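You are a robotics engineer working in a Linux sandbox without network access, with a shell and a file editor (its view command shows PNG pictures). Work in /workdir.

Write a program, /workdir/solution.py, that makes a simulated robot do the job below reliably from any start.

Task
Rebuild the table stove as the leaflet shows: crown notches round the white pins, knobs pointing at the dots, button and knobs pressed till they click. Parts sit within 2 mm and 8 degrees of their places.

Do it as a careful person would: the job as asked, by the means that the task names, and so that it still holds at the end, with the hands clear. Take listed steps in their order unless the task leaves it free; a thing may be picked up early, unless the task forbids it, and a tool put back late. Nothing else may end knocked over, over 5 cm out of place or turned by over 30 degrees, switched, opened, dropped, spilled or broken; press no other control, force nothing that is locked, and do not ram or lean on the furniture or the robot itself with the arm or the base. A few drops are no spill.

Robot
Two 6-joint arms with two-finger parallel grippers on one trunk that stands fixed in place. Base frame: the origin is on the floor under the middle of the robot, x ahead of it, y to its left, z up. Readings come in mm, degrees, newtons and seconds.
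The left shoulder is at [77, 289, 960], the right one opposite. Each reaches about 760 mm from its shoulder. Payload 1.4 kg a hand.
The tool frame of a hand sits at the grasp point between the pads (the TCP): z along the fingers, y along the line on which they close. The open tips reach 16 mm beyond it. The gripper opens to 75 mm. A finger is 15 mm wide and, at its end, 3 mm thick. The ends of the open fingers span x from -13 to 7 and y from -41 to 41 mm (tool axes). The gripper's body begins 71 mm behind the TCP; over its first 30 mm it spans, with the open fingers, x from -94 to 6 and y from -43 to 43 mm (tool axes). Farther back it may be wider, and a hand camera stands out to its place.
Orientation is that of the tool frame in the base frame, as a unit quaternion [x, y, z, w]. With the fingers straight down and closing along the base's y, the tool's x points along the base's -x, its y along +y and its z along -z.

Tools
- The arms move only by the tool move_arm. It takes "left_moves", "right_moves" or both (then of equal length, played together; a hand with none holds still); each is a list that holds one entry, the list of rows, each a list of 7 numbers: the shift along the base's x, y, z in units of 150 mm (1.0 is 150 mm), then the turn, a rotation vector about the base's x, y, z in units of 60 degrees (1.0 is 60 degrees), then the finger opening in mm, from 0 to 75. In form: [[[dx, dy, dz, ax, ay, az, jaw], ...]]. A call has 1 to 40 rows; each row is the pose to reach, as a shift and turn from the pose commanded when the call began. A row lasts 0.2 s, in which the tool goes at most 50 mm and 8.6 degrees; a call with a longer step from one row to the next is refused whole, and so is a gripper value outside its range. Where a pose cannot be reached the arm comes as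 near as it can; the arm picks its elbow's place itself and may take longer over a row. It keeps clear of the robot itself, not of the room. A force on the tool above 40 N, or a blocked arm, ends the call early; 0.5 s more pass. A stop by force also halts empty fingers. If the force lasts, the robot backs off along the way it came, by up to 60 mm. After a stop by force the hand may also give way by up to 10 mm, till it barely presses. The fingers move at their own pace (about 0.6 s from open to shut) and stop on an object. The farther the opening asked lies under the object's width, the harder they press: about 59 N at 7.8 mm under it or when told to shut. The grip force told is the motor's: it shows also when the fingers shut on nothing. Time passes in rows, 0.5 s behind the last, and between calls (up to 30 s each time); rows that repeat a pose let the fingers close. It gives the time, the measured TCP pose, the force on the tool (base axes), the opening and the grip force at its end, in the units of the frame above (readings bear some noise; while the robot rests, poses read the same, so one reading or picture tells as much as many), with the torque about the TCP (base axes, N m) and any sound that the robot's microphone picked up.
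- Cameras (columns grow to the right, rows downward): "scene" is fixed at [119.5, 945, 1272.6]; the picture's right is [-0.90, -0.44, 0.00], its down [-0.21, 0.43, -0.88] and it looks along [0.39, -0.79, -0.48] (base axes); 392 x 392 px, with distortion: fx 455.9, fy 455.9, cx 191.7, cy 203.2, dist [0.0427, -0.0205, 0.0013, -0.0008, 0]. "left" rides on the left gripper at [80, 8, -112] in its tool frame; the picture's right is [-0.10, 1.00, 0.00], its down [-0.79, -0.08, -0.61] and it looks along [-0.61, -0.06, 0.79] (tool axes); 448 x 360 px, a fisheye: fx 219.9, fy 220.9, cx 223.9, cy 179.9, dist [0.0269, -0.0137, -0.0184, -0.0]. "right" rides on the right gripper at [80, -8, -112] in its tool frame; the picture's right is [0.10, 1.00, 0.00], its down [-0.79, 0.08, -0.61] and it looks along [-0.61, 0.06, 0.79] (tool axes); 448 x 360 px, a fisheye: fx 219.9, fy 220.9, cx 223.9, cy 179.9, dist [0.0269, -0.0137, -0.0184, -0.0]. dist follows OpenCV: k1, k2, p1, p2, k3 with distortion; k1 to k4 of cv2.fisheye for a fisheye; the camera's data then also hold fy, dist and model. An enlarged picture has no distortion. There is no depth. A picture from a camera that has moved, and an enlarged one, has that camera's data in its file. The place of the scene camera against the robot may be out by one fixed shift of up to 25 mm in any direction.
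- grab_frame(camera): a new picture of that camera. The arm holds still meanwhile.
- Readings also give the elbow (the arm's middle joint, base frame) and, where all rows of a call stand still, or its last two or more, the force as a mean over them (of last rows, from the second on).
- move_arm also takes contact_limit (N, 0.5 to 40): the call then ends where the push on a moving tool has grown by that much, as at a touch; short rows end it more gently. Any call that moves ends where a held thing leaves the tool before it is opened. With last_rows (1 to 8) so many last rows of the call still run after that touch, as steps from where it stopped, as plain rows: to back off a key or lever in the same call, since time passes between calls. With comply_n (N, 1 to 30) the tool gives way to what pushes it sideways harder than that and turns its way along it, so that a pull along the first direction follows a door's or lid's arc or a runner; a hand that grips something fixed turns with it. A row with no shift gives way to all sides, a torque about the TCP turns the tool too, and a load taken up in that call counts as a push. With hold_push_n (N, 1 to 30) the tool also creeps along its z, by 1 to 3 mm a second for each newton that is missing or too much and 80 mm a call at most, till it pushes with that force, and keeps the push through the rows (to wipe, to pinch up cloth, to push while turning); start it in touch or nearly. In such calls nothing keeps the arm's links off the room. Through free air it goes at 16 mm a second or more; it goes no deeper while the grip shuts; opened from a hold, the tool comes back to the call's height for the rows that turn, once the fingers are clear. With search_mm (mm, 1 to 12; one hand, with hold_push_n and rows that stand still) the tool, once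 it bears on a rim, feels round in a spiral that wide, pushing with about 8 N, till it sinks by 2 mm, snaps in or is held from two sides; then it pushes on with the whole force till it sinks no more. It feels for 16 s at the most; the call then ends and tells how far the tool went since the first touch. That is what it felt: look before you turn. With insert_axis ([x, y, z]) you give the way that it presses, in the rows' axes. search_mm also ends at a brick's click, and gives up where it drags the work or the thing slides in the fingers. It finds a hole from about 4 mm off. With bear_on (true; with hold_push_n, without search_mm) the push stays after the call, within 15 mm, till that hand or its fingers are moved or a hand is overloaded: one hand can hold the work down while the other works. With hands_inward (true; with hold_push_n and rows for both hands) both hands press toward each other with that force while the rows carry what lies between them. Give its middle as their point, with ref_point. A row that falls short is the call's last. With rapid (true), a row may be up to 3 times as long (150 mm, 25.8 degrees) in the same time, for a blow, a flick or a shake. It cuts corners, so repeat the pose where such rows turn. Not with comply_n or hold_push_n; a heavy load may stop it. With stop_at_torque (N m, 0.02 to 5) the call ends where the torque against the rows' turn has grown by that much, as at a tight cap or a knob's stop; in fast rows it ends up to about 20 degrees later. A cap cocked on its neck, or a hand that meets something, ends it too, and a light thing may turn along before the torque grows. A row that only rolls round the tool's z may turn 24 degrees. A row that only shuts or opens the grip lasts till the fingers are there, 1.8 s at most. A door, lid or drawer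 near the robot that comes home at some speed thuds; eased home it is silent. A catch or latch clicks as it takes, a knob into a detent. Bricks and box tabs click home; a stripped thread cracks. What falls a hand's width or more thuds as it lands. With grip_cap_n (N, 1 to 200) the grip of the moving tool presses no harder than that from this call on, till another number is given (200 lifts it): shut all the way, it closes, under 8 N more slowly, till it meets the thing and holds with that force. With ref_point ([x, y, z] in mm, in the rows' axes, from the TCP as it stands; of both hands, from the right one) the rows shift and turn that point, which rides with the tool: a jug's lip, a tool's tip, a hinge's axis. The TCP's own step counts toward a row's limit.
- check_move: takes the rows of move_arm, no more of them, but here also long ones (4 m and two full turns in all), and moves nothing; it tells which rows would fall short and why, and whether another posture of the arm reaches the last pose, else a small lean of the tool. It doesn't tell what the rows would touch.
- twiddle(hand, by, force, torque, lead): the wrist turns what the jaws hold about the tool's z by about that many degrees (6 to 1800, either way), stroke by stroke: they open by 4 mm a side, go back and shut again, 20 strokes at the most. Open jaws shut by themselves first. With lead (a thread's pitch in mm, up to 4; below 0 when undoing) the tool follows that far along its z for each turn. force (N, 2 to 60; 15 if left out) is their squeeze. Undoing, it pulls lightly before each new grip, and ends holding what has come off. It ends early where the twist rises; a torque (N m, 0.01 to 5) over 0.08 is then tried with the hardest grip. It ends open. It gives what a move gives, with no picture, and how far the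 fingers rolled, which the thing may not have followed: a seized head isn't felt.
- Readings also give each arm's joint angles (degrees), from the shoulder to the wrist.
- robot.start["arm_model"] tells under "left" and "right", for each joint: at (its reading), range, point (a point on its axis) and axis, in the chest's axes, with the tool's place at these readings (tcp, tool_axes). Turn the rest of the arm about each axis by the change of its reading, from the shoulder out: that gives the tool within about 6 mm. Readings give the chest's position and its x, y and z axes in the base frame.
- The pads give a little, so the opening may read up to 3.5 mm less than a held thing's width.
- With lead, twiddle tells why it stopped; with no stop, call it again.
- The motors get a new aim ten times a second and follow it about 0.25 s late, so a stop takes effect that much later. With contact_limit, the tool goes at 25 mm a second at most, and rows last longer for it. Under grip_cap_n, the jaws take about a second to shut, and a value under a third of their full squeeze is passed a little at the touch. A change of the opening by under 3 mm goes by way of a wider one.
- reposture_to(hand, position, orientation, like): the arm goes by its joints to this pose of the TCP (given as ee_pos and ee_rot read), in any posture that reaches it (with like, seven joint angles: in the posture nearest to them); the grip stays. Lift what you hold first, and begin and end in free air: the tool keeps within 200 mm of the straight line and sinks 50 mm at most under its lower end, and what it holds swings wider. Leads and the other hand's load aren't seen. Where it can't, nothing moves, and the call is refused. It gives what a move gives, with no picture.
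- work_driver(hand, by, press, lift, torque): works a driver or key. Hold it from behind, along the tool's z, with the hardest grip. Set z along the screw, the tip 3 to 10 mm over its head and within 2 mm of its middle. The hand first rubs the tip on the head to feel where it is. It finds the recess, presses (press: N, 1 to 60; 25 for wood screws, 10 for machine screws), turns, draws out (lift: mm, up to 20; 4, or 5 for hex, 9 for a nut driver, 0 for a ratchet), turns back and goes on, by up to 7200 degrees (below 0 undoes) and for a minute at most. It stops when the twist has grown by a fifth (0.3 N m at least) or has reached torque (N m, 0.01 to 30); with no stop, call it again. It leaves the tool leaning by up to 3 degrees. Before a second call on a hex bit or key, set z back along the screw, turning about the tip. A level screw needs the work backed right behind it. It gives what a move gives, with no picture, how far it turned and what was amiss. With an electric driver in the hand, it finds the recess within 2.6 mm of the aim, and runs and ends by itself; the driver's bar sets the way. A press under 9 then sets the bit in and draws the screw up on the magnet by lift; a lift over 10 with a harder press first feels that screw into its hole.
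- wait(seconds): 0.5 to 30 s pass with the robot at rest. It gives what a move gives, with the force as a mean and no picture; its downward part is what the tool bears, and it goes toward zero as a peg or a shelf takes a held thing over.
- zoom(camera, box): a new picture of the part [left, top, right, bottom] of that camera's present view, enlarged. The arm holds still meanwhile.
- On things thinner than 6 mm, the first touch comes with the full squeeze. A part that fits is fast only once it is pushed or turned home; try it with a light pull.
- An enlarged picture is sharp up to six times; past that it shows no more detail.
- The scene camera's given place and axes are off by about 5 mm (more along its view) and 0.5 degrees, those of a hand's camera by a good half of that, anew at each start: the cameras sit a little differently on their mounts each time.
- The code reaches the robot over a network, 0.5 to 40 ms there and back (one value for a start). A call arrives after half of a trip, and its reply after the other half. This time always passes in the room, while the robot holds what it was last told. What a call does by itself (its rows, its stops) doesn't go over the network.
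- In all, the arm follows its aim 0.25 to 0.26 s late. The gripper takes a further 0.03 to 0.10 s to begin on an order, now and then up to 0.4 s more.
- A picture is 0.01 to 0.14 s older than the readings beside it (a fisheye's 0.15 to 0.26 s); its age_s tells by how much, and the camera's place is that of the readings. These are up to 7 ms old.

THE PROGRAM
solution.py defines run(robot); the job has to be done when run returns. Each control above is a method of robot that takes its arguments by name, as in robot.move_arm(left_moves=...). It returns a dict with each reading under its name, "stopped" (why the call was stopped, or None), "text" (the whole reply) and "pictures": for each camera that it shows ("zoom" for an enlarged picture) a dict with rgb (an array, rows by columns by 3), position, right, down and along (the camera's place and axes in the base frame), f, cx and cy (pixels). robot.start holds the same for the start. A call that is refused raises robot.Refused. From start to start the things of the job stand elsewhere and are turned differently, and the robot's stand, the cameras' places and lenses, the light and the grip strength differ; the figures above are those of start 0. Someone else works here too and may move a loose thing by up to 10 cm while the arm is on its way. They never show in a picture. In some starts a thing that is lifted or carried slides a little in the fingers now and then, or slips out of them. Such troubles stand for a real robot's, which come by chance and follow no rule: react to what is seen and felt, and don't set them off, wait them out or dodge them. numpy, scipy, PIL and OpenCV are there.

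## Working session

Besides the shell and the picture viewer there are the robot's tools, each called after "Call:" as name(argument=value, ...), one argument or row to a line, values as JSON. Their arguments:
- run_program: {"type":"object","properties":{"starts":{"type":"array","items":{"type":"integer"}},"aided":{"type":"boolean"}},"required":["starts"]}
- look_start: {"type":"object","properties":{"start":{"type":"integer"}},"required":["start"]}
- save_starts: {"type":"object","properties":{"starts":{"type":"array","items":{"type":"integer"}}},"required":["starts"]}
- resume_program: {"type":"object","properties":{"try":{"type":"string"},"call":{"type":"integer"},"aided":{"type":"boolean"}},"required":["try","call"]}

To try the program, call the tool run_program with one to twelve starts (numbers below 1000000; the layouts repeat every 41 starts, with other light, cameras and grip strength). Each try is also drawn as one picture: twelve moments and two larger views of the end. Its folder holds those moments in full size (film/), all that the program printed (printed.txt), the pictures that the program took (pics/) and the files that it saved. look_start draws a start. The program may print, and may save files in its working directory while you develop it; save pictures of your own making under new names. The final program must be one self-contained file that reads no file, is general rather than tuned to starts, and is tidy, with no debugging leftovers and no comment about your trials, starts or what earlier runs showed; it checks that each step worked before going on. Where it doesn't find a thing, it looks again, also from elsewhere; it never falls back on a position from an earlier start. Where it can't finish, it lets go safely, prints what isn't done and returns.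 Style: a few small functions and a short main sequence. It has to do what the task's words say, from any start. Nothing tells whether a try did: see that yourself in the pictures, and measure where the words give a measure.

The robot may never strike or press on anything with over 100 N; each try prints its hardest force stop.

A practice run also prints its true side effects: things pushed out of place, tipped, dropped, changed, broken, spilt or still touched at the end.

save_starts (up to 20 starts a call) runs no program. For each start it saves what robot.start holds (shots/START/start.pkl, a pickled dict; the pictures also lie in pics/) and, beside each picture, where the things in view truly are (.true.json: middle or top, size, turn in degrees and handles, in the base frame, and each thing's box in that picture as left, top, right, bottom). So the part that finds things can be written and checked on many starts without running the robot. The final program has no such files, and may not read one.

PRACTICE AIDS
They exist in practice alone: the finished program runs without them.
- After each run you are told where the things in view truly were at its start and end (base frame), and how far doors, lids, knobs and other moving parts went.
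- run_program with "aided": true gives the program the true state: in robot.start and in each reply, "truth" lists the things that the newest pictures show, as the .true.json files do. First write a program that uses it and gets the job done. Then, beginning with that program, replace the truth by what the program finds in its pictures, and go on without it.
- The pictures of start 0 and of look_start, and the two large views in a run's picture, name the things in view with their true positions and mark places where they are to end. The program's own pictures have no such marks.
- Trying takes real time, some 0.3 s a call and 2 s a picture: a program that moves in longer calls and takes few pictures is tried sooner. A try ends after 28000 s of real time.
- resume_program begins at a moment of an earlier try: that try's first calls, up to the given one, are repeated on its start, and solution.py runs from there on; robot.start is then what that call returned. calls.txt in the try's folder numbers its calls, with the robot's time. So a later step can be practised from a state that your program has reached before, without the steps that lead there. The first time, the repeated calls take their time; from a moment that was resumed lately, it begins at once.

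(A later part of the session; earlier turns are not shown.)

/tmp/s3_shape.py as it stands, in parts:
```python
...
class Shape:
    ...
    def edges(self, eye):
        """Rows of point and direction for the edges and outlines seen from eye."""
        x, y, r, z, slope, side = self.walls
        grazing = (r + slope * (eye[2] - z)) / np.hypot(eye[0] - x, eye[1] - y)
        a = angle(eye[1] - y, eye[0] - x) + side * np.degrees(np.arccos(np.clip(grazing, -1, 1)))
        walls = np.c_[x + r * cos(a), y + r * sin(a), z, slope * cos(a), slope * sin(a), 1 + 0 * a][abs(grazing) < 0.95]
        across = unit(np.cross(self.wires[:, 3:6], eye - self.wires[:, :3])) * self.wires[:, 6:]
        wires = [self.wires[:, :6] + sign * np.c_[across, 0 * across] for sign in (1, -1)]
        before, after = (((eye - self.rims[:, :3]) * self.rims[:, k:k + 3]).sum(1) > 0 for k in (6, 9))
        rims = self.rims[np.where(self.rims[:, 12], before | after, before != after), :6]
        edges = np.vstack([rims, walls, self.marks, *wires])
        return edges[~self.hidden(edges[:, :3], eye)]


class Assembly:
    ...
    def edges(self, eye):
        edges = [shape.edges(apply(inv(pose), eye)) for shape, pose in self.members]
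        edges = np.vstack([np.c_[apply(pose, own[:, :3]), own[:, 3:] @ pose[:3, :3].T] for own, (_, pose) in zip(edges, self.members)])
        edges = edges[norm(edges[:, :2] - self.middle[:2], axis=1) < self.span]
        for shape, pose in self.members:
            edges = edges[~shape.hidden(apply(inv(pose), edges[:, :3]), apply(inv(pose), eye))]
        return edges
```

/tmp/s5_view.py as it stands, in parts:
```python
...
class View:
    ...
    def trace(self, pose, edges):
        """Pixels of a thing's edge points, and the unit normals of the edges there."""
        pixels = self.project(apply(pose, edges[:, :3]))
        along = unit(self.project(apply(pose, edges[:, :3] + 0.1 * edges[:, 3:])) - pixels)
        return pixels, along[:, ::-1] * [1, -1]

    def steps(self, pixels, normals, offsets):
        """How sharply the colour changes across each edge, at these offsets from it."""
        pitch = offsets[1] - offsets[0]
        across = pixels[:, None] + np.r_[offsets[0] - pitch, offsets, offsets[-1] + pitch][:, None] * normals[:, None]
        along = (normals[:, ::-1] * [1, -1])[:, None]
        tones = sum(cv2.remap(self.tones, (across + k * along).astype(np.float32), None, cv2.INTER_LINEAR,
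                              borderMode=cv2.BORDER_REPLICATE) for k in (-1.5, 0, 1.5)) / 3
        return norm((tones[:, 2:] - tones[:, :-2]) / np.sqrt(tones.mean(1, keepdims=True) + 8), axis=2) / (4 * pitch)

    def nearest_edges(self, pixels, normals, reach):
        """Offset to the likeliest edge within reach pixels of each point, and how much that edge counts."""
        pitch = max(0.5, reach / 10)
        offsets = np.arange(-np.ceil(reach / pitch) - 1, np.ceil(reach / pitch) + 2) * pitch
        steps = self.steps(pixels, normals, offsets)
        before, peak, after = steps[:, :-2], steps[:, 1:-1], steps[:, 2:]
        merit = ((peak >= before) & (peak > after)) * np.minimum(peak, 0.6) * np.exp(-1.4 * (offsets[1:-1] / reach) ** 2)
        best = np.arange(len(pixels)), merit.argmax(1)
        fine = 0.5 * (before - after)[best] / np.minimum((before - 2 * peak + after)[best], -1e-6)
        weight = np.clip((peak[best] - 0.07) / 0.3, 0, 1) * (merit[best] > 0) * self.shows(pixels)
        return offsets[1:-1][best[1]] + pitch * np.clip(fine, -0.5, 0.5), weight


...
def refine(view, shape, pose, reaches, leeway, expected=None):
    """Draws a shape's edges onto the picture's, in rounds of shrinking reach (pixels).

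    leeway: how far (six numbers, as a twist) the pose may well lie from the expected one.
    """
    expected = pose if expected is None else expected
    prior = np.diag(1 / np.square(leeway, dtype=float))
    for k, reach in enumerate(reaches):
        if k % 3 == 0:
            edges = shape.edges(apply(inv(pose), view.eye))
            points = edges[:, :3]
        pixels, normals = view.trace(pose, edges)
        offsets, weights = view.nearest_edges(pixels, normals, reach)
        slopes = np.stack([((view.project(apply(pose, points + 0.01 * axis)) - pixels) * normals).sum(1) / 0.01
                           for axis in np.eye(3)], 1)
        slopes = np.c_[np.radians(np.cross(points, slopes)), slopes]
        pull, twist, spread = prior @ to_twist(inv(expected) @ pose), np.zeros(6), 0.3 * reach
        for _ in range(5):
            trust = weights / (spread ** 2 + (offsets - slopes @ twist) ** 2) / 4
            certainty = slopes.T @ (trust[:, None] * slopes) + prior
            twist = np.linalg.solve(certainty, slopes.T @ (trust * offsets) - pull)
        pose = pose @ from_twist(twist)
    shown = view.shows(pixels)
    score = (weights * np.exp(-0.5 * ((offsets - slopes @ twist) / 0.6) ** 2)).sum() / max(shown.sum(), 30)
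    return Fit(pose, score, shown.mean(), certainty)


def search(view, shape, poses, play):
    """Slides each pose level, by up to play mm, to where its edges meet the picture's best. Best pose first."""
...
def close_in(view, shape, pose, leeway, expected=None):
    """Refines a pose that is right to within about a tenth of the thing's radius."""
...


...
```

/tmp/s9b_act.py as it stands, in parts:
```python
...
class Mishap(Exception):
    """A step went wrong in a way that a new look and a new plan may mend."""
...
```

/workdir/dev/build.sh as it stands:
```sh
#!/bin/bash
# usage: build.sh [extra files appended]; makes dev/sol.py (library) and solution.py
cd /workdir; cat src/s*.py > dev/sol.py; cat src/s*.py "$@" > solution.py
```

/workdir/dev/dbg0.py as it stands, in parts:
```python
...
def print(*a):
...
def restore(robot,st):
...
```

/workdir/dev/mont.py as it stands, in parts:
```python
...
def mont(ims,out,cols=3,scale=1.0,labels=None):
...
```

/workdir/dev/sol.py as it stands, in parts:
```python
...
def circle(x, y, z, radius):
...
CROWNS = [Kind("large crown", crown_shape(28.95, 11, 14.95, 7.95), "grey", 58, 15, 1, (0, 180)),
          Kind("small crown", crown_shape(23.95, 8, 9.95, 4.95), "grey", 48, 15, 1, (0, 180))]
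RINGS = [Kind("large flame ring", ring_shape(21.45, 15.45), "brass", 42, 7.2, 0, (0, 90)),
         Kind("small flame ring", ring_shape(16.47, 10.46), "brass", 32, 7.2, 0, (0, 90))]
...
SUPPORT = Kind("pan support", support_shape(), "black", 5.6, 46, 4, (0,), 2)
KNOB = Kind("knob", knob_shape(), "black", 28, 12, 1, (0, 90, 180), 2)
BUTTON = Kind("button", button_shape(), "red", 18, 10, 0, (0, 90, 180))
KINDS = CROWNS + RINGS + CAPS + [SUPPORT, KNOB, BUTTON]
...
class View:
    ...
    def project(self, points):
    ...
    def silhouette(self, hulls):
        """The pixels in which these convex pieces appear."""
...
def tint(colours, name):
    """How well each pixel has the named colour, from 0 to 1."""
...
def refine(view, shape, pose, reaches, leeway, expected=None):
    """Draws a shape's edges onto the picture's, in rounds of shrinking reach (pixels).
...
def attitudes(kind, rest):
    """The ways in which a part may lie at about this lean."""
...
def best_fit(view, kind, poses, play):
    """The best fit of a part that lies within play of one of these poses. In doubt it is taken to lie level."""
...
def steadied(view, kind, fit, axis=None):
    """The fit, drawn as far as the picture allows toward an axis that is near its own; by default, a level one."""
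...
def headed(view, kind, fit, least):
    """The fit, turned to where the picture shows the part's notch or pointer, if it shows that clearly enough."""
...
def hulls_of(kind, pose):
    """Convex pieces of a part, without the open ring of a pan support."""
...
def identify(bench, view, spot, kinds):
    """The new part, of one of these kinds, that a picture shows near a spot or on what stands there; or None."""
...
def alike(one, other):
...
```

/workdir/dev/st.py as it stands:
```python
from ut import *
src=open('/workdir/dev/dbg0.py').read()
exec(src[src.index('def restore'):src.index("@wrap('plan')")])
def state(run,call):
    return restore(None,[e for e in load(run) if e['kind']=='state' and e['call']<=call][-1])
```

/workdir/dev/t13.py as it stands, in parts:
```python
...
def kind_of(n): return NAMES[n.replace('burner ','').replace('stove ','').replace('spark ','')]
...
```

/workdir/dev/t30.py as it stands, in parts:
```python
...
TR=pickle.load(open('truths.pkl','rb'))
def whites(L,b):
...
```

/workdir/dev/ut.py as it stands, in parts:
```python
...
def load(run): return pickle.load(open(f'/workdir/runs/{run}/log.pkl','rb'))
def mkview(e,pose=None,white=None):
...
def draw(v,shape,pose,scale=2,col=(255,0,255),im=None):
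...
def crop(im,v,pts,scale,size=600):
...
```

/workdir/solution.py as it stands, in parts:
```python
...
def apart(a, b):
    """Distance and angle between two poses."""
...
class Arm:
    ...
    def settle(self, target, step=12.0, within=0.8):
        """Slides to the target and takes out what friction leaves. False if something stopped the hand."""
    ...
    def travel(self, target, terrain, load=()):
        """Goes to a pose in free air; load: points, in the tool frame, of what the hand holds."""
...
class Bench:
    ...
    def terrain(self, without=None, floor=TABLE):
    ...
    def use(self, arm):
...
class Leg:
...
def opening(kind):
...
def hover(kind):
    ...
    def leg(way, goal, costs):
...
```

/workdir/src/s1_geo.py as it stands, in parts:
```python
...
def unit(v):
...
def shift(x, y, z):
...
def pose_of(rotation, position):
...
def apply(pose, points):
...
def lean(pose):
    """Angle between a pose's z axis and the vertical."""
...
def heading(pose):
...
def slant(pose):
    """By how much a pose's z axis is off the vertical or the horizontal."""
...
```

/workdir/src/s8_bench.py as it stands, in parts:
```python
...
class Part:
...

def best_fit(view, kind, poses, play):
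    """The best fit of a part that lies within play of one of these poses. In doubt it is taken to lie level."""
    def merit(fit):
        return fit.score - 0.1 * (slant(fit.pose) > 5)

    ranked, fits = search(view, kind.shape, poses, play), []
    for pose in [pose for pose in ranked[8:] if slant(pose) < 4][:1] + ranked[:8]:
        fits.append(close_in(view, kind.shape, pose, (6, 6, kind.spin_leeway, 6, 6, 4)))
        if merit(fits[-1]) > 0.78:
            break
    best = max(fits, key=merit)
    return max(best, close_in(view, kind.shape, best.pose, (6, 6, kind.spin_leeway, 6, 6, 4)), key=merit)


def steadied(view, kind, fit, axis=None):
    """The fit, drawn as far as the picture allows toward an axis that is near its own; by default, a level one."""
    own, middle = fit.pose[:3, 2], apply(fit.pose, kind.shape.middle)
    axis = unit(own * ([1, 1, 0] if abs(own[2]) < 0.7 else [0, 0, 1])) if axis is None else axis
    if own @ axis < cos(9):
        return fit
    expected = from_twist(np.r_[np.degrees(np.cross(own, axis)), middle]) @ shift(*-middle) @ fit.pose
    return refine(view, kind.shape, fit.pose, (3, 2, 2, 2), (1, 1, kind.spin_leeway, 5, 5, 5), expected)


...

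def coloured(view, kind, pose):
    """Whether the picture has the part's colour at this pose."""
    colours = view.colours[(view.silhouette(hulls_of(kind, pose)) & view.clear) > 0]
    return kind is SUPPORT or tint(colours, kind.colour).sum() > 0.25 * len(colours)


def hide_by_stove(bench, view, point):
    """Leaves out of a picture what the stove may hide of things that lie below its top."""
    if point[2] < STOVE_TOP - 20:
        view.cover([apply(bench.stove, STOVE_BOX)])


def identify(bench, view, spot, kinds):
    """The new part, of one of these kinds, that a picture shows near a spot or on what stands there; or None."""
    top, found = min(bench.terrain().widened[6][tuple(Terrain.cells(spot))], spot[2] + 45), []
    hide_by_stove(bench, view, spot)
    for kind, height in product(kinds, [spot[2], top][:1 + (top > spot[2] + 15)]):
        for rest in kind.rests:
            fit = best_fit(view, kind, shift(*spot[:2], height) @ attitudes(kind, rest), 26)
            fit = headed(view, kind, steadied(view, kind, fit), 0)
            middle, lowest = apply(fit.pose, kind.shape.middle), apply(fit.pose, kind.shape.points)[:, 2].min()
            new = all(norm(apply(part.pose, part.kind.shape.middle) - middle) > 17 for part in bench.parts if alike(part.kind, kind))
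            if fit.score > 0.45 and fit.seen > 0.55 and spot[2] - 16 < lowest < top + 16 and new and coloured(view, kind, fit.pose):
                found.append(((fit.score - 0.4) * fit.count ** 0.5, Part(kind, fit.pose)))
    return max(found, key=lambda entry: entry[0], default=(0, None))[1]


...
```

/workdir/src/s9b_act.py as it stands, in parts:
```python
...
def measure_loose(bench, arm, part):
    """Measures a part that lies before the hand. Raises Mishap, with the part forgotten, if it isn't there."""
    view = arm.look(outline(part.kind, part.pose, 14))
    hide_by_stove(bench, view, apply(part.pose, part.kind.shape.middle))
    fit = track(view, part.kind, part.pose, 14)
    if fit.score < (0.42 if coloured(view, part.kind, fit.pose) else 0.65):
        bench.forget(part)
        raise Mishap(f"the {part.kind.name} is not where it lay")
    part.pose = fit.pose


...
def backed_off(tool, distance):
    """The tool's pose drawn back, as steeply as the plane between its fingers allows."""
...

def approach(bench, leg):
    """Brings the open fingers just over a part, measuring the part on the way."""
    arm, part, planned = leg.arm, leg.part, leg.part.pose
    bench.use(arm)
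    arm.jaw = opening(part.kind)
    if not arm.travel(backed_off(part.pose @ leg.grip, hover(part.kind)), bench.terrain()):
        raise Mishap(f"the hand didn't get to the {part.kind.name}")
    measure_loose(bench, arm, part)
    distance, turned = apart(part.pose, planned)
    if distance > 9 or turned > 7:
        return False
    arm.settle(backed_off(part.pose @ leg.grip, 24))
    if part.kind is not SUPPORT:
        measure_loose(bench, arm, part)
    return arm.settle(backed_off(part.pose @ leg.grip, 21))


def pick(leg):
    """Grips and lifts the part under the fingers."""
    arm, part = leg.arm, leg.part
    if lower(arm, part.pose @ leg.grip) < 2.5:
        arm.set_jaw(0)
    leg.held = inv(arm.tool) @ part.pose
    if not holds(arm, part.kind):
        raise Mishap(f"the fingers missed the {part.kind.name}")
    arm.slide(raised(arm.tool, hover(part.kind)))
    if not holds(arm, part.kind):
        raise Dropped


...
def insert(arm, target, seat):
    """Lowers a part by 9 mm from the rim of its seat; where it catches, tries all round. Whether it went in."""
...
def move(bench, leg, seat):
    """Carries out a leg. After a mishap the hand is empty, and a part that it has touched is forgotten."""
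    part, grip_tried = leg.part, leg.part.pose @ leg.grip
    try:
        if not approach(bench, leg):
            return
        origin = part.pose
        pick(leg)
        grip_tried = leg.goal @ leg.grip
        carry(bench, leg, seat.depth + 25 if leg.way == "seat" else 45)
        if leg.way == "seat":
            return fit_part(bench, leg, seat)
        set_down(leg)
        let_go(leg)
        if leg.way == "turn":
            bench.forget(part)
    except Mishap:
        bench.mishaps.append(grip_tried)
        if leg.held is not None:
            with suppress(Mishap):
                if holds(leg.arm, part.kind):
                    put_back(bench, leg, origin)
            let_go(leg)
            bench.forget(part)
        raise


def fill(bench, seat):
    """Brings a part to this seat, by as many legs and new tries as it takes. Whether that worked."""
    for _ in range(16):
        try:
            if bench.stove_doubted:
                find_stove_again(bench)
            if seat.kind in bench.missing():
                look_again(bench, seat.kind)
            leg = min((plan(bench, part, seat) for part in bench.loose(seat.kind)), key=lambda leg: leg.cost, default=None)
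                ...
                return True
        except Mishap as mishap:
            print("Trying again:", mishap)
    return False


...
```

```bash
cd /workdir/dev; cat > t31.py <<'EOF'
# identify on logged close-ups
from t30 import *
for run in sys.argv[1:]:
    L=load(run); first=[i for i,e in enumerate(L) if e['kind']=='state'][0]; b=restore(None,L[first]); W=whites(L,b); s=int(run.split('start')[1])
    T=[(kind_of(t['name']),np.array(t['centre']),t) for t in TR[s] if not any(w in t['name'] for w in('board','table','leaflet'))]
    b.parts=[]; out=[]; t0=time.time()
    for i,e in enumerate(L[:first]):
        if e['kind']!='look' or 'spot' not in e: continue
        spot=e['spot']; d,k,p,t=min([(norm(p[:2]-spot[:2]),k,p,t) for k,p,t in T],key=lambda c:c[0])
        for like in [k] if d<26 else [KNOB,BUTTON,CROWNS[0],RINGS[0]]:
            v=mkview(e,white=W[e['side']]); r=identify(b,v,spot,[o for o in KINDS if alike(o,like)])
            if d>=26:
                if r: out.append('FALSE %d %s'%(i,r.kind.name))
            elif not r: out.append('MISS %d %s'%(i,k.name))
            else:
                err=norm(apply(r.pose,r.kind.shape.middle)-p); dt=lean(r.pose)-t['tilt']; dy=(heading(r.pose)-t['yaw']-90+180)%360-180 if k.turns==1 else 0
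                out.append('ok' if r.kind is k and err<7 and abs(dt)<4 and abs(dy)<8 else '[%d %s as %s err %.0f tilt %.0f/%.0f yaw %.0f]'%(i,k.name,r.kind.name,err,lean(r.pose),t['tilt'],dy))
    print(run,' '.join(out),'%.0fs'%(time.time()-t0),flush=True)
EOF
(timeout 570 python t31.py 017_start0 017_start1 017_start4 017_start9 > o1.txt 2>&1 &  timeout 570 python t31.py 017_start27 017_start18 017_start19 017_start26  > o2.txt 2>&1; wait); cat o1.txt o2.txt
```

```text
017_start0 [30 button as button err 12 tilt 0/0 yaw 0] ok ok ok FALSE 34 small crown [35 pan support as pan support err 9 tilt 6/5 yaw 0] ok ok ok ok ok 33s
017_start1 ok ok ok ok ok ok ok [43 pan support as pan support err 10 tilt 4/5 yaw 0] ok [45 pan support as pan support err 7 tilt 5/5 yaw 0] 30s
017_start4 ok ok ok ok ok ok MISS 38 pan support ok ok ok ok MISS 45 pan support 41s
017_start9 ok ok ok ok [36 small cap as small cap err 6 tilt 12/0 yaw 0] ok MISS 38 knob ok ok ok FALSE 42 large crown ok 30s
017_start27 ok ok ok ok ok ok [38 small cap as small cap err 6 tilt 1/6 yaw 0] ok MISS 40 pan support [41 pan support as pan support err 8 tilt 5/5 yaw 0] FALSE 42 knob FALSE 46 button FALSE 47 knob [49 pan support as pan support err 10 tilt 4/5 yaw 0] 85s
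017_start18 ok ok ok ok ok ok ok MISS 52 pan support ok ok [60 button as button err 4 tilt 179/0 yaw 0] 122s
017_start19 ok ok ok [33 button as button err 10 tilt 0/0 yaw 0] ok ok ok ok ok FALSE 39 small cap ok ok ok 36s
017_start26 [32 large flame ring as large flame ring err 8 tilt 12/13 yaw 0] ok [34 button as button err 10 tilt 1/0 yaw 0] [35 small flame ring as small flame ring err 7 tilt 20/21 yaw 0] ok [37 small crown as small crown err 9 tilt 0/0 yaw -0] ok ok FALSE 40 small crown [41 small cap as small cap err 9 tilt 1/0 yaw 0] ok FALSE 43 small crown ok FALSE 46 small cap [47 knob as knob err 8 tilt 1/0 yaw -1] 42s
```

```bash
cd /workdir/dev; cat > t32.py <<'EOF'
from t30 import *
K={k.name:k for k in KINDS}
CACHE={}
def ctx(run):
    if run not in CACHE:
        L=load(run); first=[i for i,e in enumerate(L) if e['kind']=='state'][0]; b=restore(None,L[first]); CACHE[run]=L,b,whites(L,b); b.parts=[]
    return CACHE[run]
def ident(items,cols=5):
    ims=[];tags=[]
    for s,i,name in items:
        L,b,W=ctx('017_start%d'%s); e=L[i]; v=mkview(e,white=W[e['side']]); r=identify(b,v,e['spot'],[o for o in KINDS if alike(o,K[name])])
        im=cv2.resize(v.rgb[...,::-1],None,fx=.8,fy=.8); tag='%d:%d '%(s,i)
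        if r:
            f=refine(v,r.kind.shape,r.pose,(2,),(1,)*6); im=draw(v,r.kind.shape,r.pose,.8,im=im); tag+='%s %.2f t%.0f'%(r.kind.name[:9],f.score,lean(r.pose))
        cv2.circle(im,tuple((v.project(e['spot'])*.8).astype(int).tolist()),4,(0,255,0),-1); ims.append(im); tags.append(tag)
    mont(ims,'/workdir/v/m.png',cols,1,tags)
if __name__=='__main__':
    ident([(0,34,'small crown'),(4,38,'pan support'),(4,45,'pan support'),(9,36,'small cap'),(9,38,'knob'),(9,42,'large crown'),(27,38,'small cap'),(27,40,'pan support'),(27,42,'knob'),(27,46,'button'),(27,47,'knob'),(18,52,'pan support'),(18,60,'button'),(19,39,'small cap'),(26,40,'small crown'),(26,43,'small crown'),(26,46,'small cap')],5)
EOF
python t32.py
```

```text
(no output)
```

View /workdir/v/m.png

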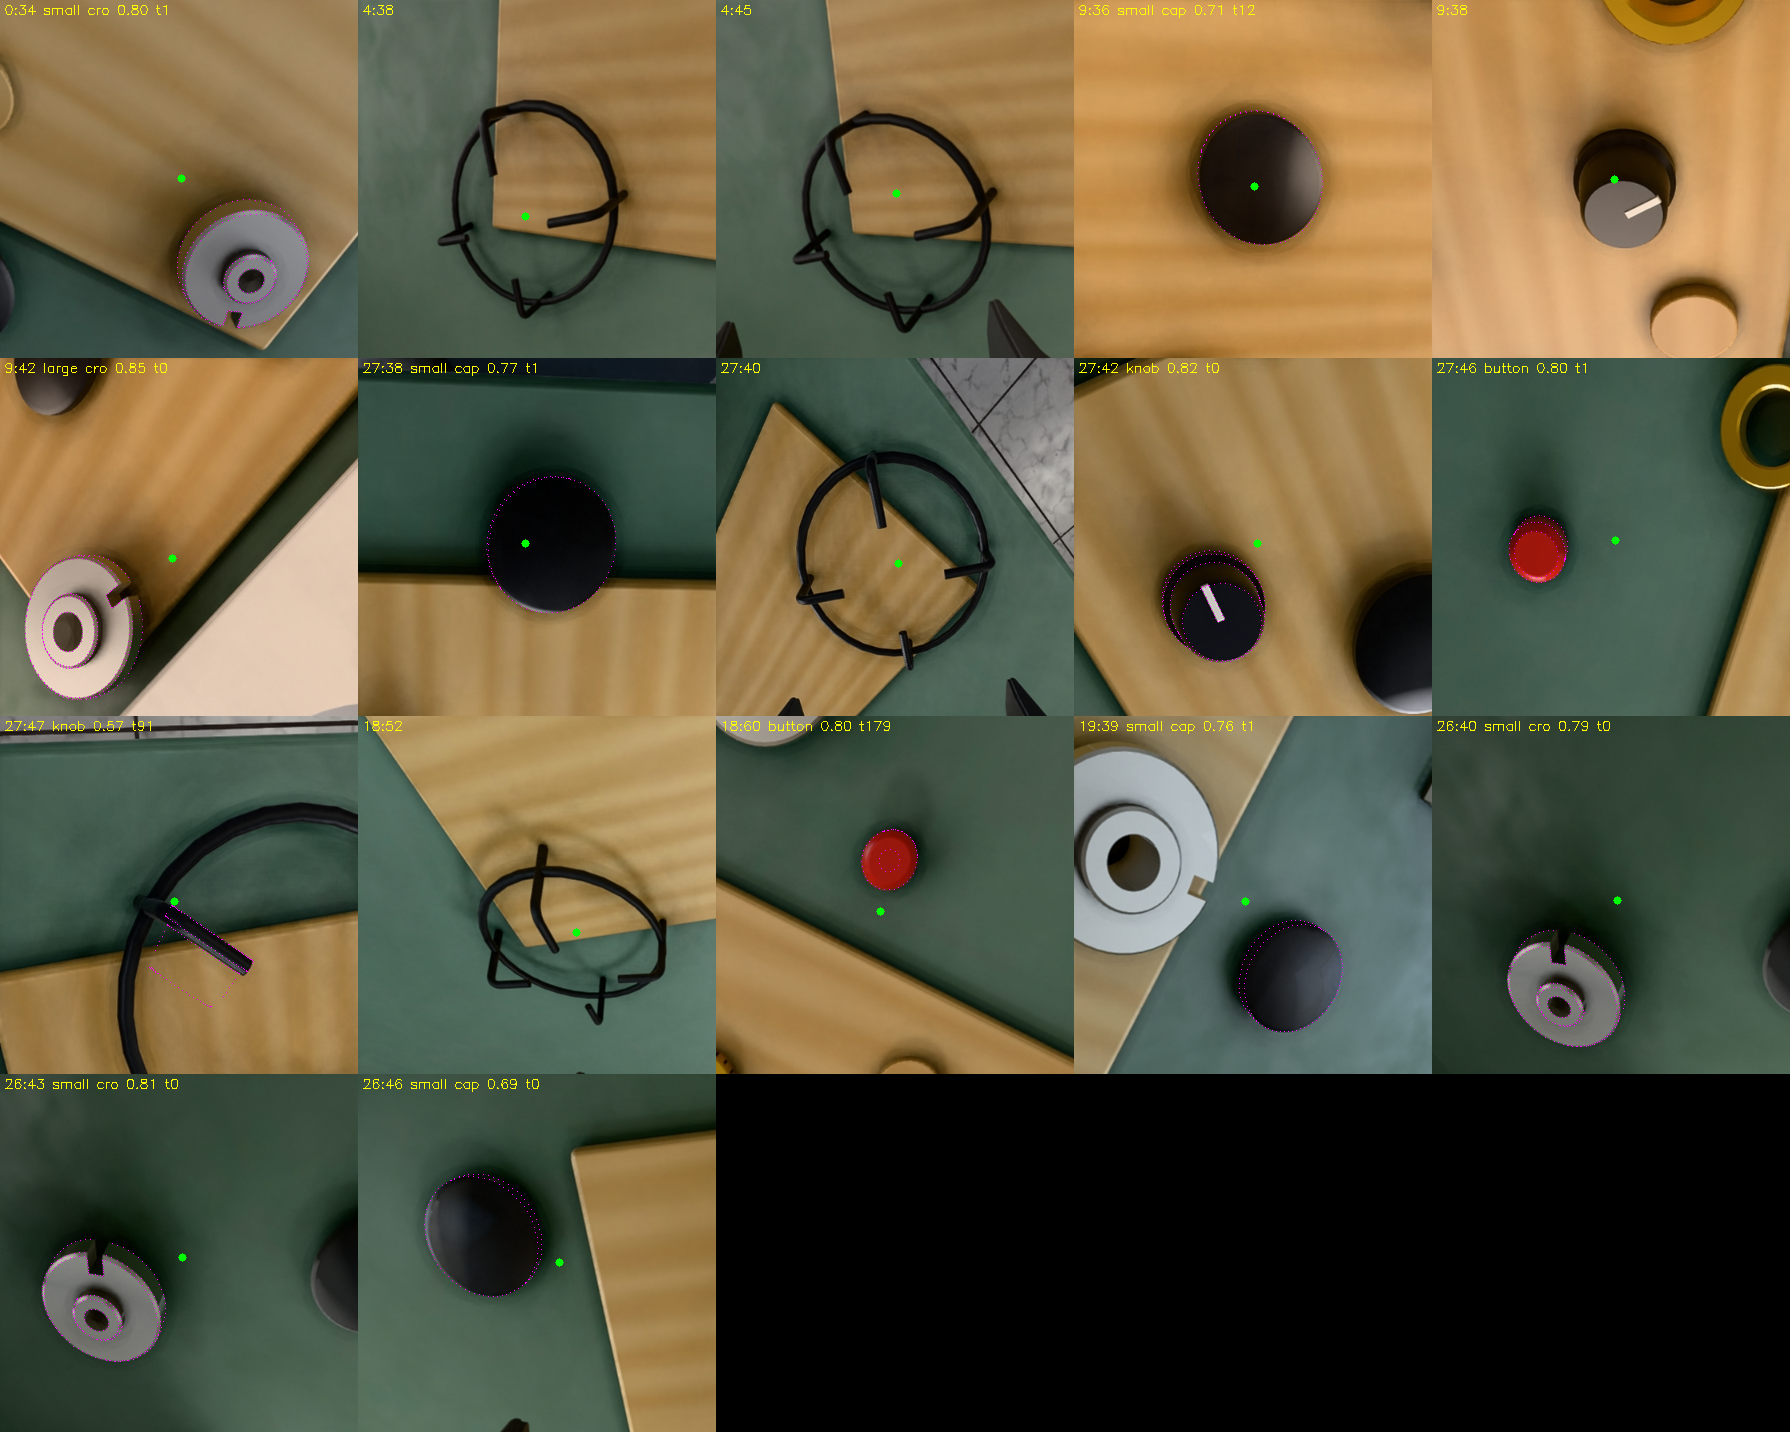

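```bash
cd /workdir/dev; cat > t33.py <<'EOF'
from t32 import *
def detail(s,i,name):
    L,b,W=ctx('017_start%d'%s); e=L[i]; v=mkview(e,white=W[e['side']]); spot=e['spot']; print(s,i,'old',[(f[0],round(f[2],2),round(lean(f[1]))) for f in e['fits']],'spot z',spot[2],'view %.0f'%(180-lean(pose_of(Rotation.identity(),[0,0,0]))-np.degrees(np.arccos(unit(spot-v.eye)[2]))))
    for kind in [o for o in KINDS if alike(o,K[name])]:
        for rest in kind.rests:
            f0=best_fit(v,kind,shift(*spot)@attitudes(kind,rest),26); f=headed(v,kind,steadied(v,kind,f0),0)
            c=v.colours[(v.silhouette(hulls_of(kind,f.pose))&v.clear)>0]
            print('   ',kind.name,rest,'%.2f>%.2f'%(f0.score,f.score),'n',f.count,'lean %.0f'%lean(f.pose),'low %.0f'%(apply(f.pose,kind.shape.points)[:,2].min()-spot[2]),'tint %.2f'%tint(c,kind.colour).mean(),'merit %.1f'%((f.score-.4)*f.count**.5))
if __name__=='__main__':
  for a in [(4,38,'pan support'),(4,45,'pan support'),(27,40,'pan support'),(18,52,'pan support'),(9,38,'knob'),(18,60,'button'),(27,47,'knob'),(9,36,'small cap')]: detail(*a)
EOF
python t33.py
```

```text
4 38 old [] spot z 748.0 view 27
    pan support 0 0.39>0.39 n 504 lean 0 low -3 tint 0.29 merit -0.2
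4 45 old [] spot z 748.0 view 28
    pan support 0 0.38>0.38 n 504 lean 2 low -5 tint 0.37 merit -0.5
27 40 old [] spot z 748.0 view 20
    pan support 0 0.40>0.39 n 504 lean 4 low 8 tint 0.39 merit -0.3
18 52 old [('pan support', np.float64(0.46), 4)] spot z 748.0 view 46
    pan support 0 0.45>0.45 n 504 lean 4 low -5 tint 0.37 merit 1.1
9 38 old [('knob', np.float64(0.81), 0)] spot z 748.0 view 34
    large cap 0 0.20>0.19 n 109 lean 0 low -1 tint 0.01 merit -2.2
    large cap 180 0.31>0.31 n 229 lean 179 low -16 tint 0.02 merit -1.3
    small cap 0 0.30>0.23 n 110 lean 1 low -2 tint 0.02 merit -1.7
    small cap 180 0.21>0.16 n 188 lean 179 low 4 tint 0.02 merit -3.3
    knob 0 0.70>0.81 n 213 lean 0 low -1 tint 0.03 merit 6.1
    knob 90 0.36>0.38 n 152 lean 92 low -4 tint 0.03 merit -0.3
    knob 180 0.54>0.54 n 87 lean 147 low 0 tint 0.03 merit 1.3
18 60 old [] spot z 740.0 view 5
    button 0 0.76>0.75 n 96 lean 1 low -2 tint 0.97 merit 3.4
    button 90 0.37>0.35 n 83 lean 90 low 0 tint 0.81 merit -0.5
    button 180 0.81>0.79 n 77 lean 179 low -3 tint 0.97 merit 3.4
27 47 old [('knob', np.float64(0.57), 91)] spot z 740.0 view 16
    large cap 0 0.19>0.21 n 106 lean 0 low -1 tint 0.16 merit -2.0
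    large cap 180 0.19>0.17 n 226 lean 180 low -6 tint 0.25 merit -3.5
    small cap 0 0.26>0.24 n 108 lean 0 low -4 tint 0.14 merit -1.7
    small cap 180 0.15>0.15 n 188 lean 180 low 1 tint 0.17 merit -3.5
    knob 0 0.20>0.17 n 229 lean 0 low 1 tint 0.11 merit -3.5
    knob 90 0.59>0.57 n 177 lean 91 low 6 tint 0.27 merit 2.2
    knob 180 0.33>0.33 n 116 lean 163 low -3 tint 0.01 merit -0.7
9 36 old [('small cap', np.float64(0.71), 12)] spot z 748.0 view 17
    large cap 0 0.35>0.35 n 107 lean 13 low -4 tint 0.48 merit -0.5
    large cap 180 0.16>0.16 n 226 lean 180 low 6 tint 0.46 merit -3.6
    small cap 0 0.72>0.72 n 97 lean 12 low -6 tint 0.70 merit 3.2
    small cap 180 0.45>0.45 n 184 lean 146 low -8 tint 0.71 merit 0.7
    knob 0 0.20>0.21 n 228 lean 2 low 2 tint 0.75 merit -2.9
    knob 90 0.23>0.25 n 188 lean 89 low 9 tint 0.73 merit -2.1
    knob 180 0.31>0.33 n 108 lean 180 low 6 tint 0.77 merit -0.7
```

```bash
cd /workdir/dev; cat > t34.py <<'EOF'
from t32 import *
items=[]
for s in (0,1,4,9,18,19,26,27):
    L,b,W=ctx('017_start%d'%s); first=[i for i,e in enumerate(L) if e['kind']=='state'][0]
    T=[t for t in TR[s] if 'pan support' in t['name']]
    for i,e in enumerate(L[:first]):
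        if e['kind']=='look' and 'spot' in e:
            for t in T:
                if norm(np.array(t['centre'][:2])-e['spot'][:2])<26: items.append((s,i,t))
if __name__=='__main__':
  ims=[];tags=[]
  for s,i,t in items:
    L,b,W=ctx('017_start%d'%s); e=L[i]; v=mkview(e,white=W[e['side']]); spot=e['spot']; kind=SUPPORT
    f=best_fit(v,kind,shift(*spot)@attitudes(kind,0),26); f=steadied(v,kind,f)
    print(s,i,'%.2f'%f.score,'lean %.0f/%.0f'%(lean(f.pose),t['tilt']),(apply(f.pose,kind.shape.middle)-t['centre']).round(),'dyaw %.0f'%((heading(f.pose)-t['yaw']+45)%90-45))
    if f.score<.5: ims.append(crop(draw(v,kind.shape,f.pose,2),v,apply(f.pose,kind.shape.points),2,600)); tags.append('%d:%d %.2f'%(s,i,f.score))
  mont(ims[:6],'/workdir/v/m.png',3,1,tags)
EOF
python t34.py
```

```text
0 35 0.51 lean 6/5 [-8.  2.  1.] dyaw -3
0 36 0.71 lean 5/5 [-2. -1. -3.] dyaw 0
1 43 0.71 lean 4/5 [-10.   3.  -1.] dyaw 1
1 45 0.75 lean 5/5 [-6.  5. -0.] dyaw 0
4 38 0.39 lean 0/5 [-6. -3. -2.] dyaw -0
4 40 0.73 lean 0/0 [ 0.  2. -2.] dyaw -1
4 45 0.38 lean 2/5 [-5. -3. -3.] dyaw -6
9 39 0.73 lean 4/5 [-2.  1. -3.] dyaw 0
9 41 0.72 lean 0/0 [-1. -1. -2.] dyaw 0
18 51 0.76 lean 5/5 [ 5.  2. -3.] dyaw -0
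18 52 0.45 lean 4/5 [ 3. -5.  0.] dyaw 1
19 35 0.71 lean 5/5 [-2.  0. -3.] dyaw -0
19 37 0.75 lean 5/5 [-2. -0. -4.] dyaw -0
26 36 0.47 lean 4/0 [-2.  2. -6.] dyaw -1
26 38 0.69 lean 4/5 [ 0.  5. -1.] dyaw -0
27 40 0.39 lean 4/5 [-12.  -0.  12.] dyaw 5
27 41 0.67 lean 5/5 [-6.  5. -1.] dyaw 0
27 49 0.70 lean 4/5 [-9.  4.  0.] dyaw -0
```

View /workdir/v/m.png

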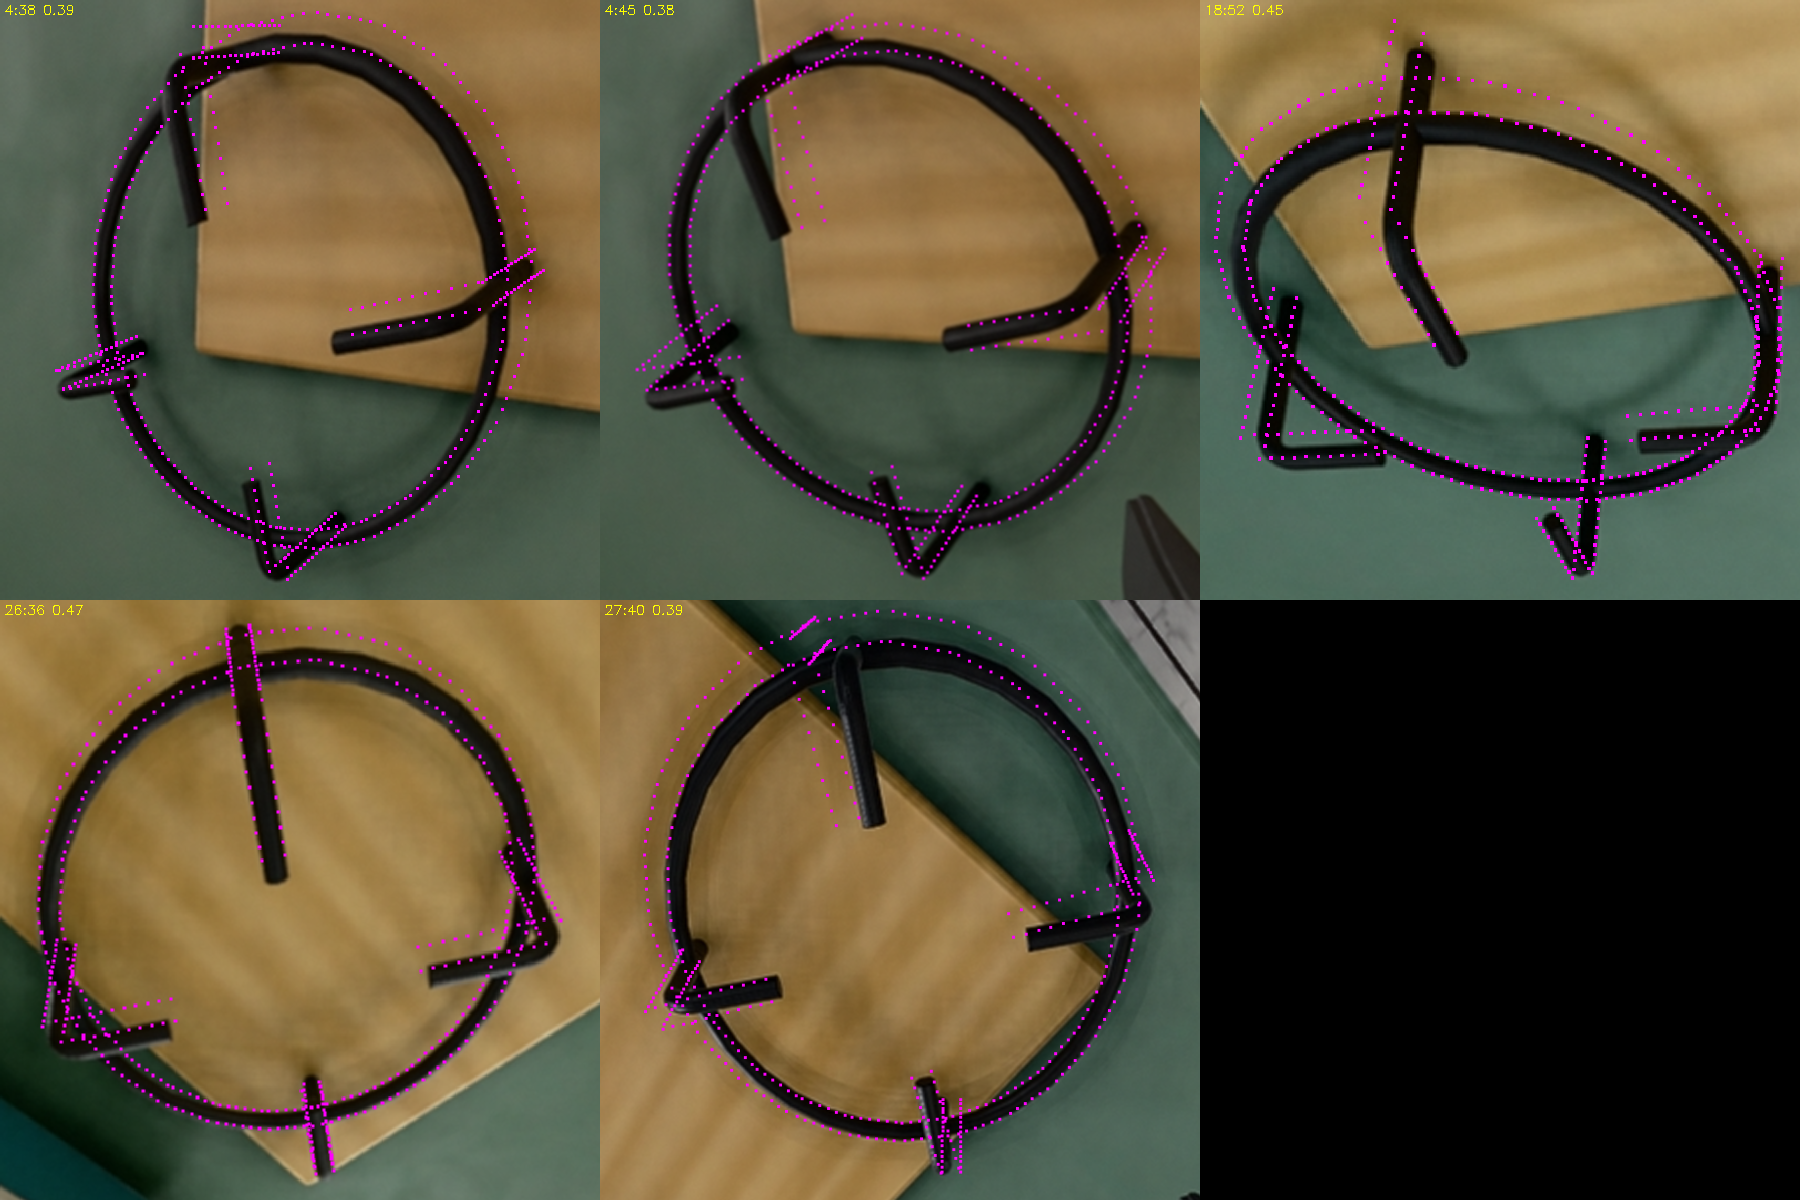

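```bash
cd /workdir; cat > dev/ed.py <<'EOF'
def sub(f,a,b):
    f='/workdir/'+f; s=open(f).read(); assert s.count(a)==1,(f,a,s.count(a)); open(f,'w').write(s.replace(a,b))
def between(f,a,b,new):
    f='/workdir/'+f; s=open(f).read(); i=s.index(a); j=s.index(b,i) if b else len(s); open(f,'w').write(s[:i]+new+s[j:])
EOF
cd dev; python - <<'EOF'
from ed import *
f='src/s3_shape.py'
sub(f,'"""Rows of point and direction for the edges and outlines seen from eye."""','"""The edges and outlines seen from eye: rows of point, direction, and which side is the lighter one, if known."""')
sub(f,"wires = [self.wires[:, :6] + sign * np.c_[across, 0 * across] for sign in (1, -1)]","wires = [np.insert(self.wires[:, :6] + side * np.c_[across, 0 * across], 6, -side, 1) for side in (1, -1)]")
sub(f,"edges = np.vstack([rims, walls, self.marks, *wires])","edges = np.vstack([np.insert(np.vstack([rims, walls, self.marks]), 6, 0, 1), *wires])")
sub(f,"edges = np.vstack([np.c_[apply(pose, own[:, :3]), own[:, 3:] @ pose[:3, :3].T] for own, (_, pose) in zip(edges, self.members)])",
"edges = np.vstack([np.c_[apply(pose, own[:, :3]), own[:, 3:6] @ pose[:3, :3].T, own[:, 6]]\n                           for own, (_, pose) in zip(edges, self.members)])")
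f='src/s5_view.py'
sub(f,"0.1 * edges[:, 3:]","0.1 * edges[:, 3:6]")
sub(f,'''    def steps(self, pixels, normals, offsets):
        """How sharply the colour changes across each edge, at these offsets from it."""''','''    def steps(self, pixels, normals, offsets, lighter=0):
        """How sharply the colour changes across each edge, at these offsets from it, and toward its lighter side."""''')
sub(f,"        return norm((tones[:, 2:] - tones[:, :-2]) / np.sqrt(tones.mean(1, keepdims=True) + 8), axis=2) / (4 * pitch)",
"        changes = (tones[:, 2:] - tones[:, :-2]) / np.sqrt(tones.mean(1, keepdims=True) + 8)\n        return norm(changes, axis=2) / (4 * pitch) * (lighter * changes.sum(2) >= 0)")
sub(f,"def nearest_edges(self, pixels, normals, reach):","def nearest_edges(self, pixels, normals, reach, lighter):")
sub(f,"steps = self.steps(pixels, normals, offsets)\n","steps = self.steps(pixels, normals, offsets, lighter)\n")
sub(f,"view.nearest_edges(pixels, normals, reach)","view.nearest_edges(pixels, normals, reach, edges[:, 6:])")
f='src/s8_bench.py'
between(f,"def best_fit","def steadied",'''def best_fit(view, kind, poses, play):
    """The best fit of a part that lies within play of one of these poses. In doubt it is taken to lie level."""
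    def merit(fit):
        return fit.score - 0.1 * (slant(fit.pose) > 4)

    def fitted(pose):
        tilt = 1.5 if slant(pose) < 4 else 6
        return close_in(view, kind.shape, pose, (tilt, tilt, kind.spin_leeway, 6, 6, 4))

    ranked, fits = search(view, kind.shape, poses, play), []
    for pose in [pose for pose in ranked[8:] if slant(pose) < 4][:1] + ranked[:8]:
        fits.append(fitted(pose))
        if merit(fits[-1]) > 0.78:
            break
    best = max(fits, key=merit)
    return max(best, fitted(best.pose), key=merit)


''')
between(f,"def coloured","def hide_by_stove",'''def belief(view, kind, fit):
    """A fit's score, with a bonus where the picture has the part's colour there."""
    colours = view.colours[(view.silhouette(hulls_of(kind, fit.pose)) & view.clear) > 0]
    return fit.score + 0.4 * (0.6 if kind is SUPPORT else min(tint(colours, kind.colour).sum() / (len(colours) + 1), 0.7))


''')
sub(f,"if fit.score > 0.45 and fit.seen > 0.55 and spot[2] - 16 < lowest < top + 16 and new and coloured(view, kind, fit.pose):","if new and fit.seen > 0.55 and spot[2] - 16 < lowest < top + 16 and belief(view, kind, fit) > 0.75:")
sub(f,"found.append(((fit.score - 0.4) * fit.count ** 0.5, Part(kind, fit.pose)))","found.append(((fit.score - 0.4) * fit.count ** 0.5 * (0.8 if rest else 1), Part(kind, fit.pose)))")
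sub('src/s9b_act.py',"if fit.score < (0.42 if coloured(view, part.kind, fit.pose) else 0.65):","if belief(view, part.kind, fit) < 0.65:")
EOF
./build.sh dev/dbg0.py; (python t34.py > o1.txt 2>&1; timeout 400 python t31.py 017_start0 017_start1 017_start4 017_start9 >> o1.txt 2>&1 ) &  timeout 570 python t31.py 017_start27 017_start18 017_start19 017_start26  > o2.txt 2>&1; wait; cat o1.txt o2.txt
```

```text
0 35 0.71 lean 5/5 [-6.  3. -3.] dyaw 0
0 36 0.66 lean 4/5 [-2. -1. -4.] dyaw 0
1 43 0.69 lean 4/5 [-9.  3. -1.] dyaw 1
1 45 0.73 lean 5/5 [-6.  5. -0.] dyaw 0
4 38 0.68 lean 5/5 [-2.  1. -4.] dyaw -0
4 40 0.71 lean 0/0 [ 0.  2. -2.] dyaw -1
4 45 0.69 lean 5/5 [-1. -0. -4.] dyaw -0
9 39 0.68 lean 4/5 [-2.  1. -3.] dyaw 0
9 41 0.70 lean 1/0 [-1. -1. -3.] dyaw 0
18 51 0.74 lean 5/5 [ 5.  2. -3.] dyaw -0
18 52 0.76 lean 5/5 [ 4.  2. -3.] dyaw 0
19 35 0.68 lean 5/5 [-2.  0. -3.] dyaw -0
19 37 0.72 lean 5/5 [-2. -0. -4.] dyaw -0
26 36 0.60 lean 1/0 [-0.  1. -3.] dyaw -1
26 38 0.67 lean 4/5 [ 0.  5. -1.] dyaw -0
27 40 0.61 lean 4/5 [-8.  6.  0.] dyaw 0
27 41 0.57 lean 5/5 [-6.  5. -1.] dyaw 0
27 49 0.68 lean 4/5 [-9.  4.  0.] dyaw 0
Traceback (most recent call last):
  File "/workdir/dev/t34.py", line 17, in <module>
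    mont(ims[:6],'/workdir/v/m.png',3,1,tags)
    ~~~~^^^^^^^^^^^^^^^^^^^^^^^^^^^^^^^^^^^^^
  File "/workdir/dev/mont.py", line 4, in mont
    H=max(i.shape[0] for i in ims);W=max(i.shape[1] for i in ims)
ValueError: max() iterable argument is empty
017_start0 ok ok ok ok FALSE 34 small crown ok ok ok ok ok ok 27s
017_start1 ok ok ok ok ok ok ok [43 pan support as pan support err 10 tilt 4/5 yaw 0] ok [45 pan support as pan support err 7 tilt 5/5 yaw 0] 25s
017_start4 ok ok ok ok ok ok ok ok ok ok ok ok 40s
017_start9 ok ok ok ok ok ok ok ok ok ok FALSE 42 large crown ok 34s
017_start27 ok ok ok ok ok ok [38 small cap as small cap err 6 tilt 1/6 yaw 0] ok [40 pan support as pan support err 10 tilt 4/5 yaw 0] [41 pan support as pan support err 8 tilt 5/5 yaw 0] FALSE 42 knob FALSE 46 button [49 pan support as pan support err 10 tilt 4/5 yaw 0] 72s
017_start18 ok ok ok ok ok ok ok ok ok ok ok 155s
017_start19 ok ok ok [33 button as button err 10 tilt 0/0 yaw 0] ok ok ok ok ok FALSE 39 small cap ok ok ok 44s
017_start26 [32 large flame ring as large flame ring err 8 tilt 12/13 yaw 0] ok [34 button as button err 10 tilt 1/0 yaw 0] [35 small flame ring as small flame ring err 7 tilt 20/21 yaw 0] ok [37 small crown as small crown err 9 tilt 0/0 yaw -0] ok ok FALSE 40 small crown [41 small cap as small cap err 9 tilt 0/0 yaw 0] ok FALSE 43 small crown ok FALSE 46 small cap [47 knob as knob err 8 tilt 1/0 yaw -1] 55s
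```

```bash
cd /workdir/dev; python - <<'EOF'
from ed import *
f='src/s9b_act.py'
between(f,"def approach","def pick",'''def approach(bench, leg):
    """Brings the open fingers just over a part, measuring it on the way. False if it lies otherwise than planned."""
    arm, part, planned = leg.arm, leg.part, leg.part.pose
    bench.use(arm)
    arm.jaw = opening(part.kind)
    if not arm.travel(backed_off(part.pose @ leg.grip, hover(part.kind)), bench.terrain()):
        raise Mishap(f"the hand didn't get to the {part.kind.name}")
    measure_loose(bench, arm, part)
    distance, turned = apart(part.pose, planned)
    if distance > 9 or turned > 7:
        return False
    arm.settle(backed_off(part.pose @ leg.grip, 24))
    if part.kind is not SUPPORT:
        measure_loose(bench, arm, part)
    arm.settle(backed_off(part.pose @ leg.grip, 21))
    return True


''')
sub(f,"    part, grip_tried = leg.part, leg.part.pose @ leg.grip\n","    part, tried = leg.part, [leg.part.pose @ leg.grip]\n")
sub(f,"        grip_tried = leg.goal @ leg.grip\n","        tried.append(leg.goal @ leg.grip)\n")
sub(f,"""    except Mishap:
        bench.mishaps.append(grip_tried)
""","""    except Mishap as mishap:
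        bench.mishaps.append(tried[0 if isinstance(mishap, Dropped) else -1])
""")
EOF
./build.sh dev/dbg0.py; cd ..; python -m py_compile solution.py; cp -r src dev/src_018
```

```text
(no output)
```

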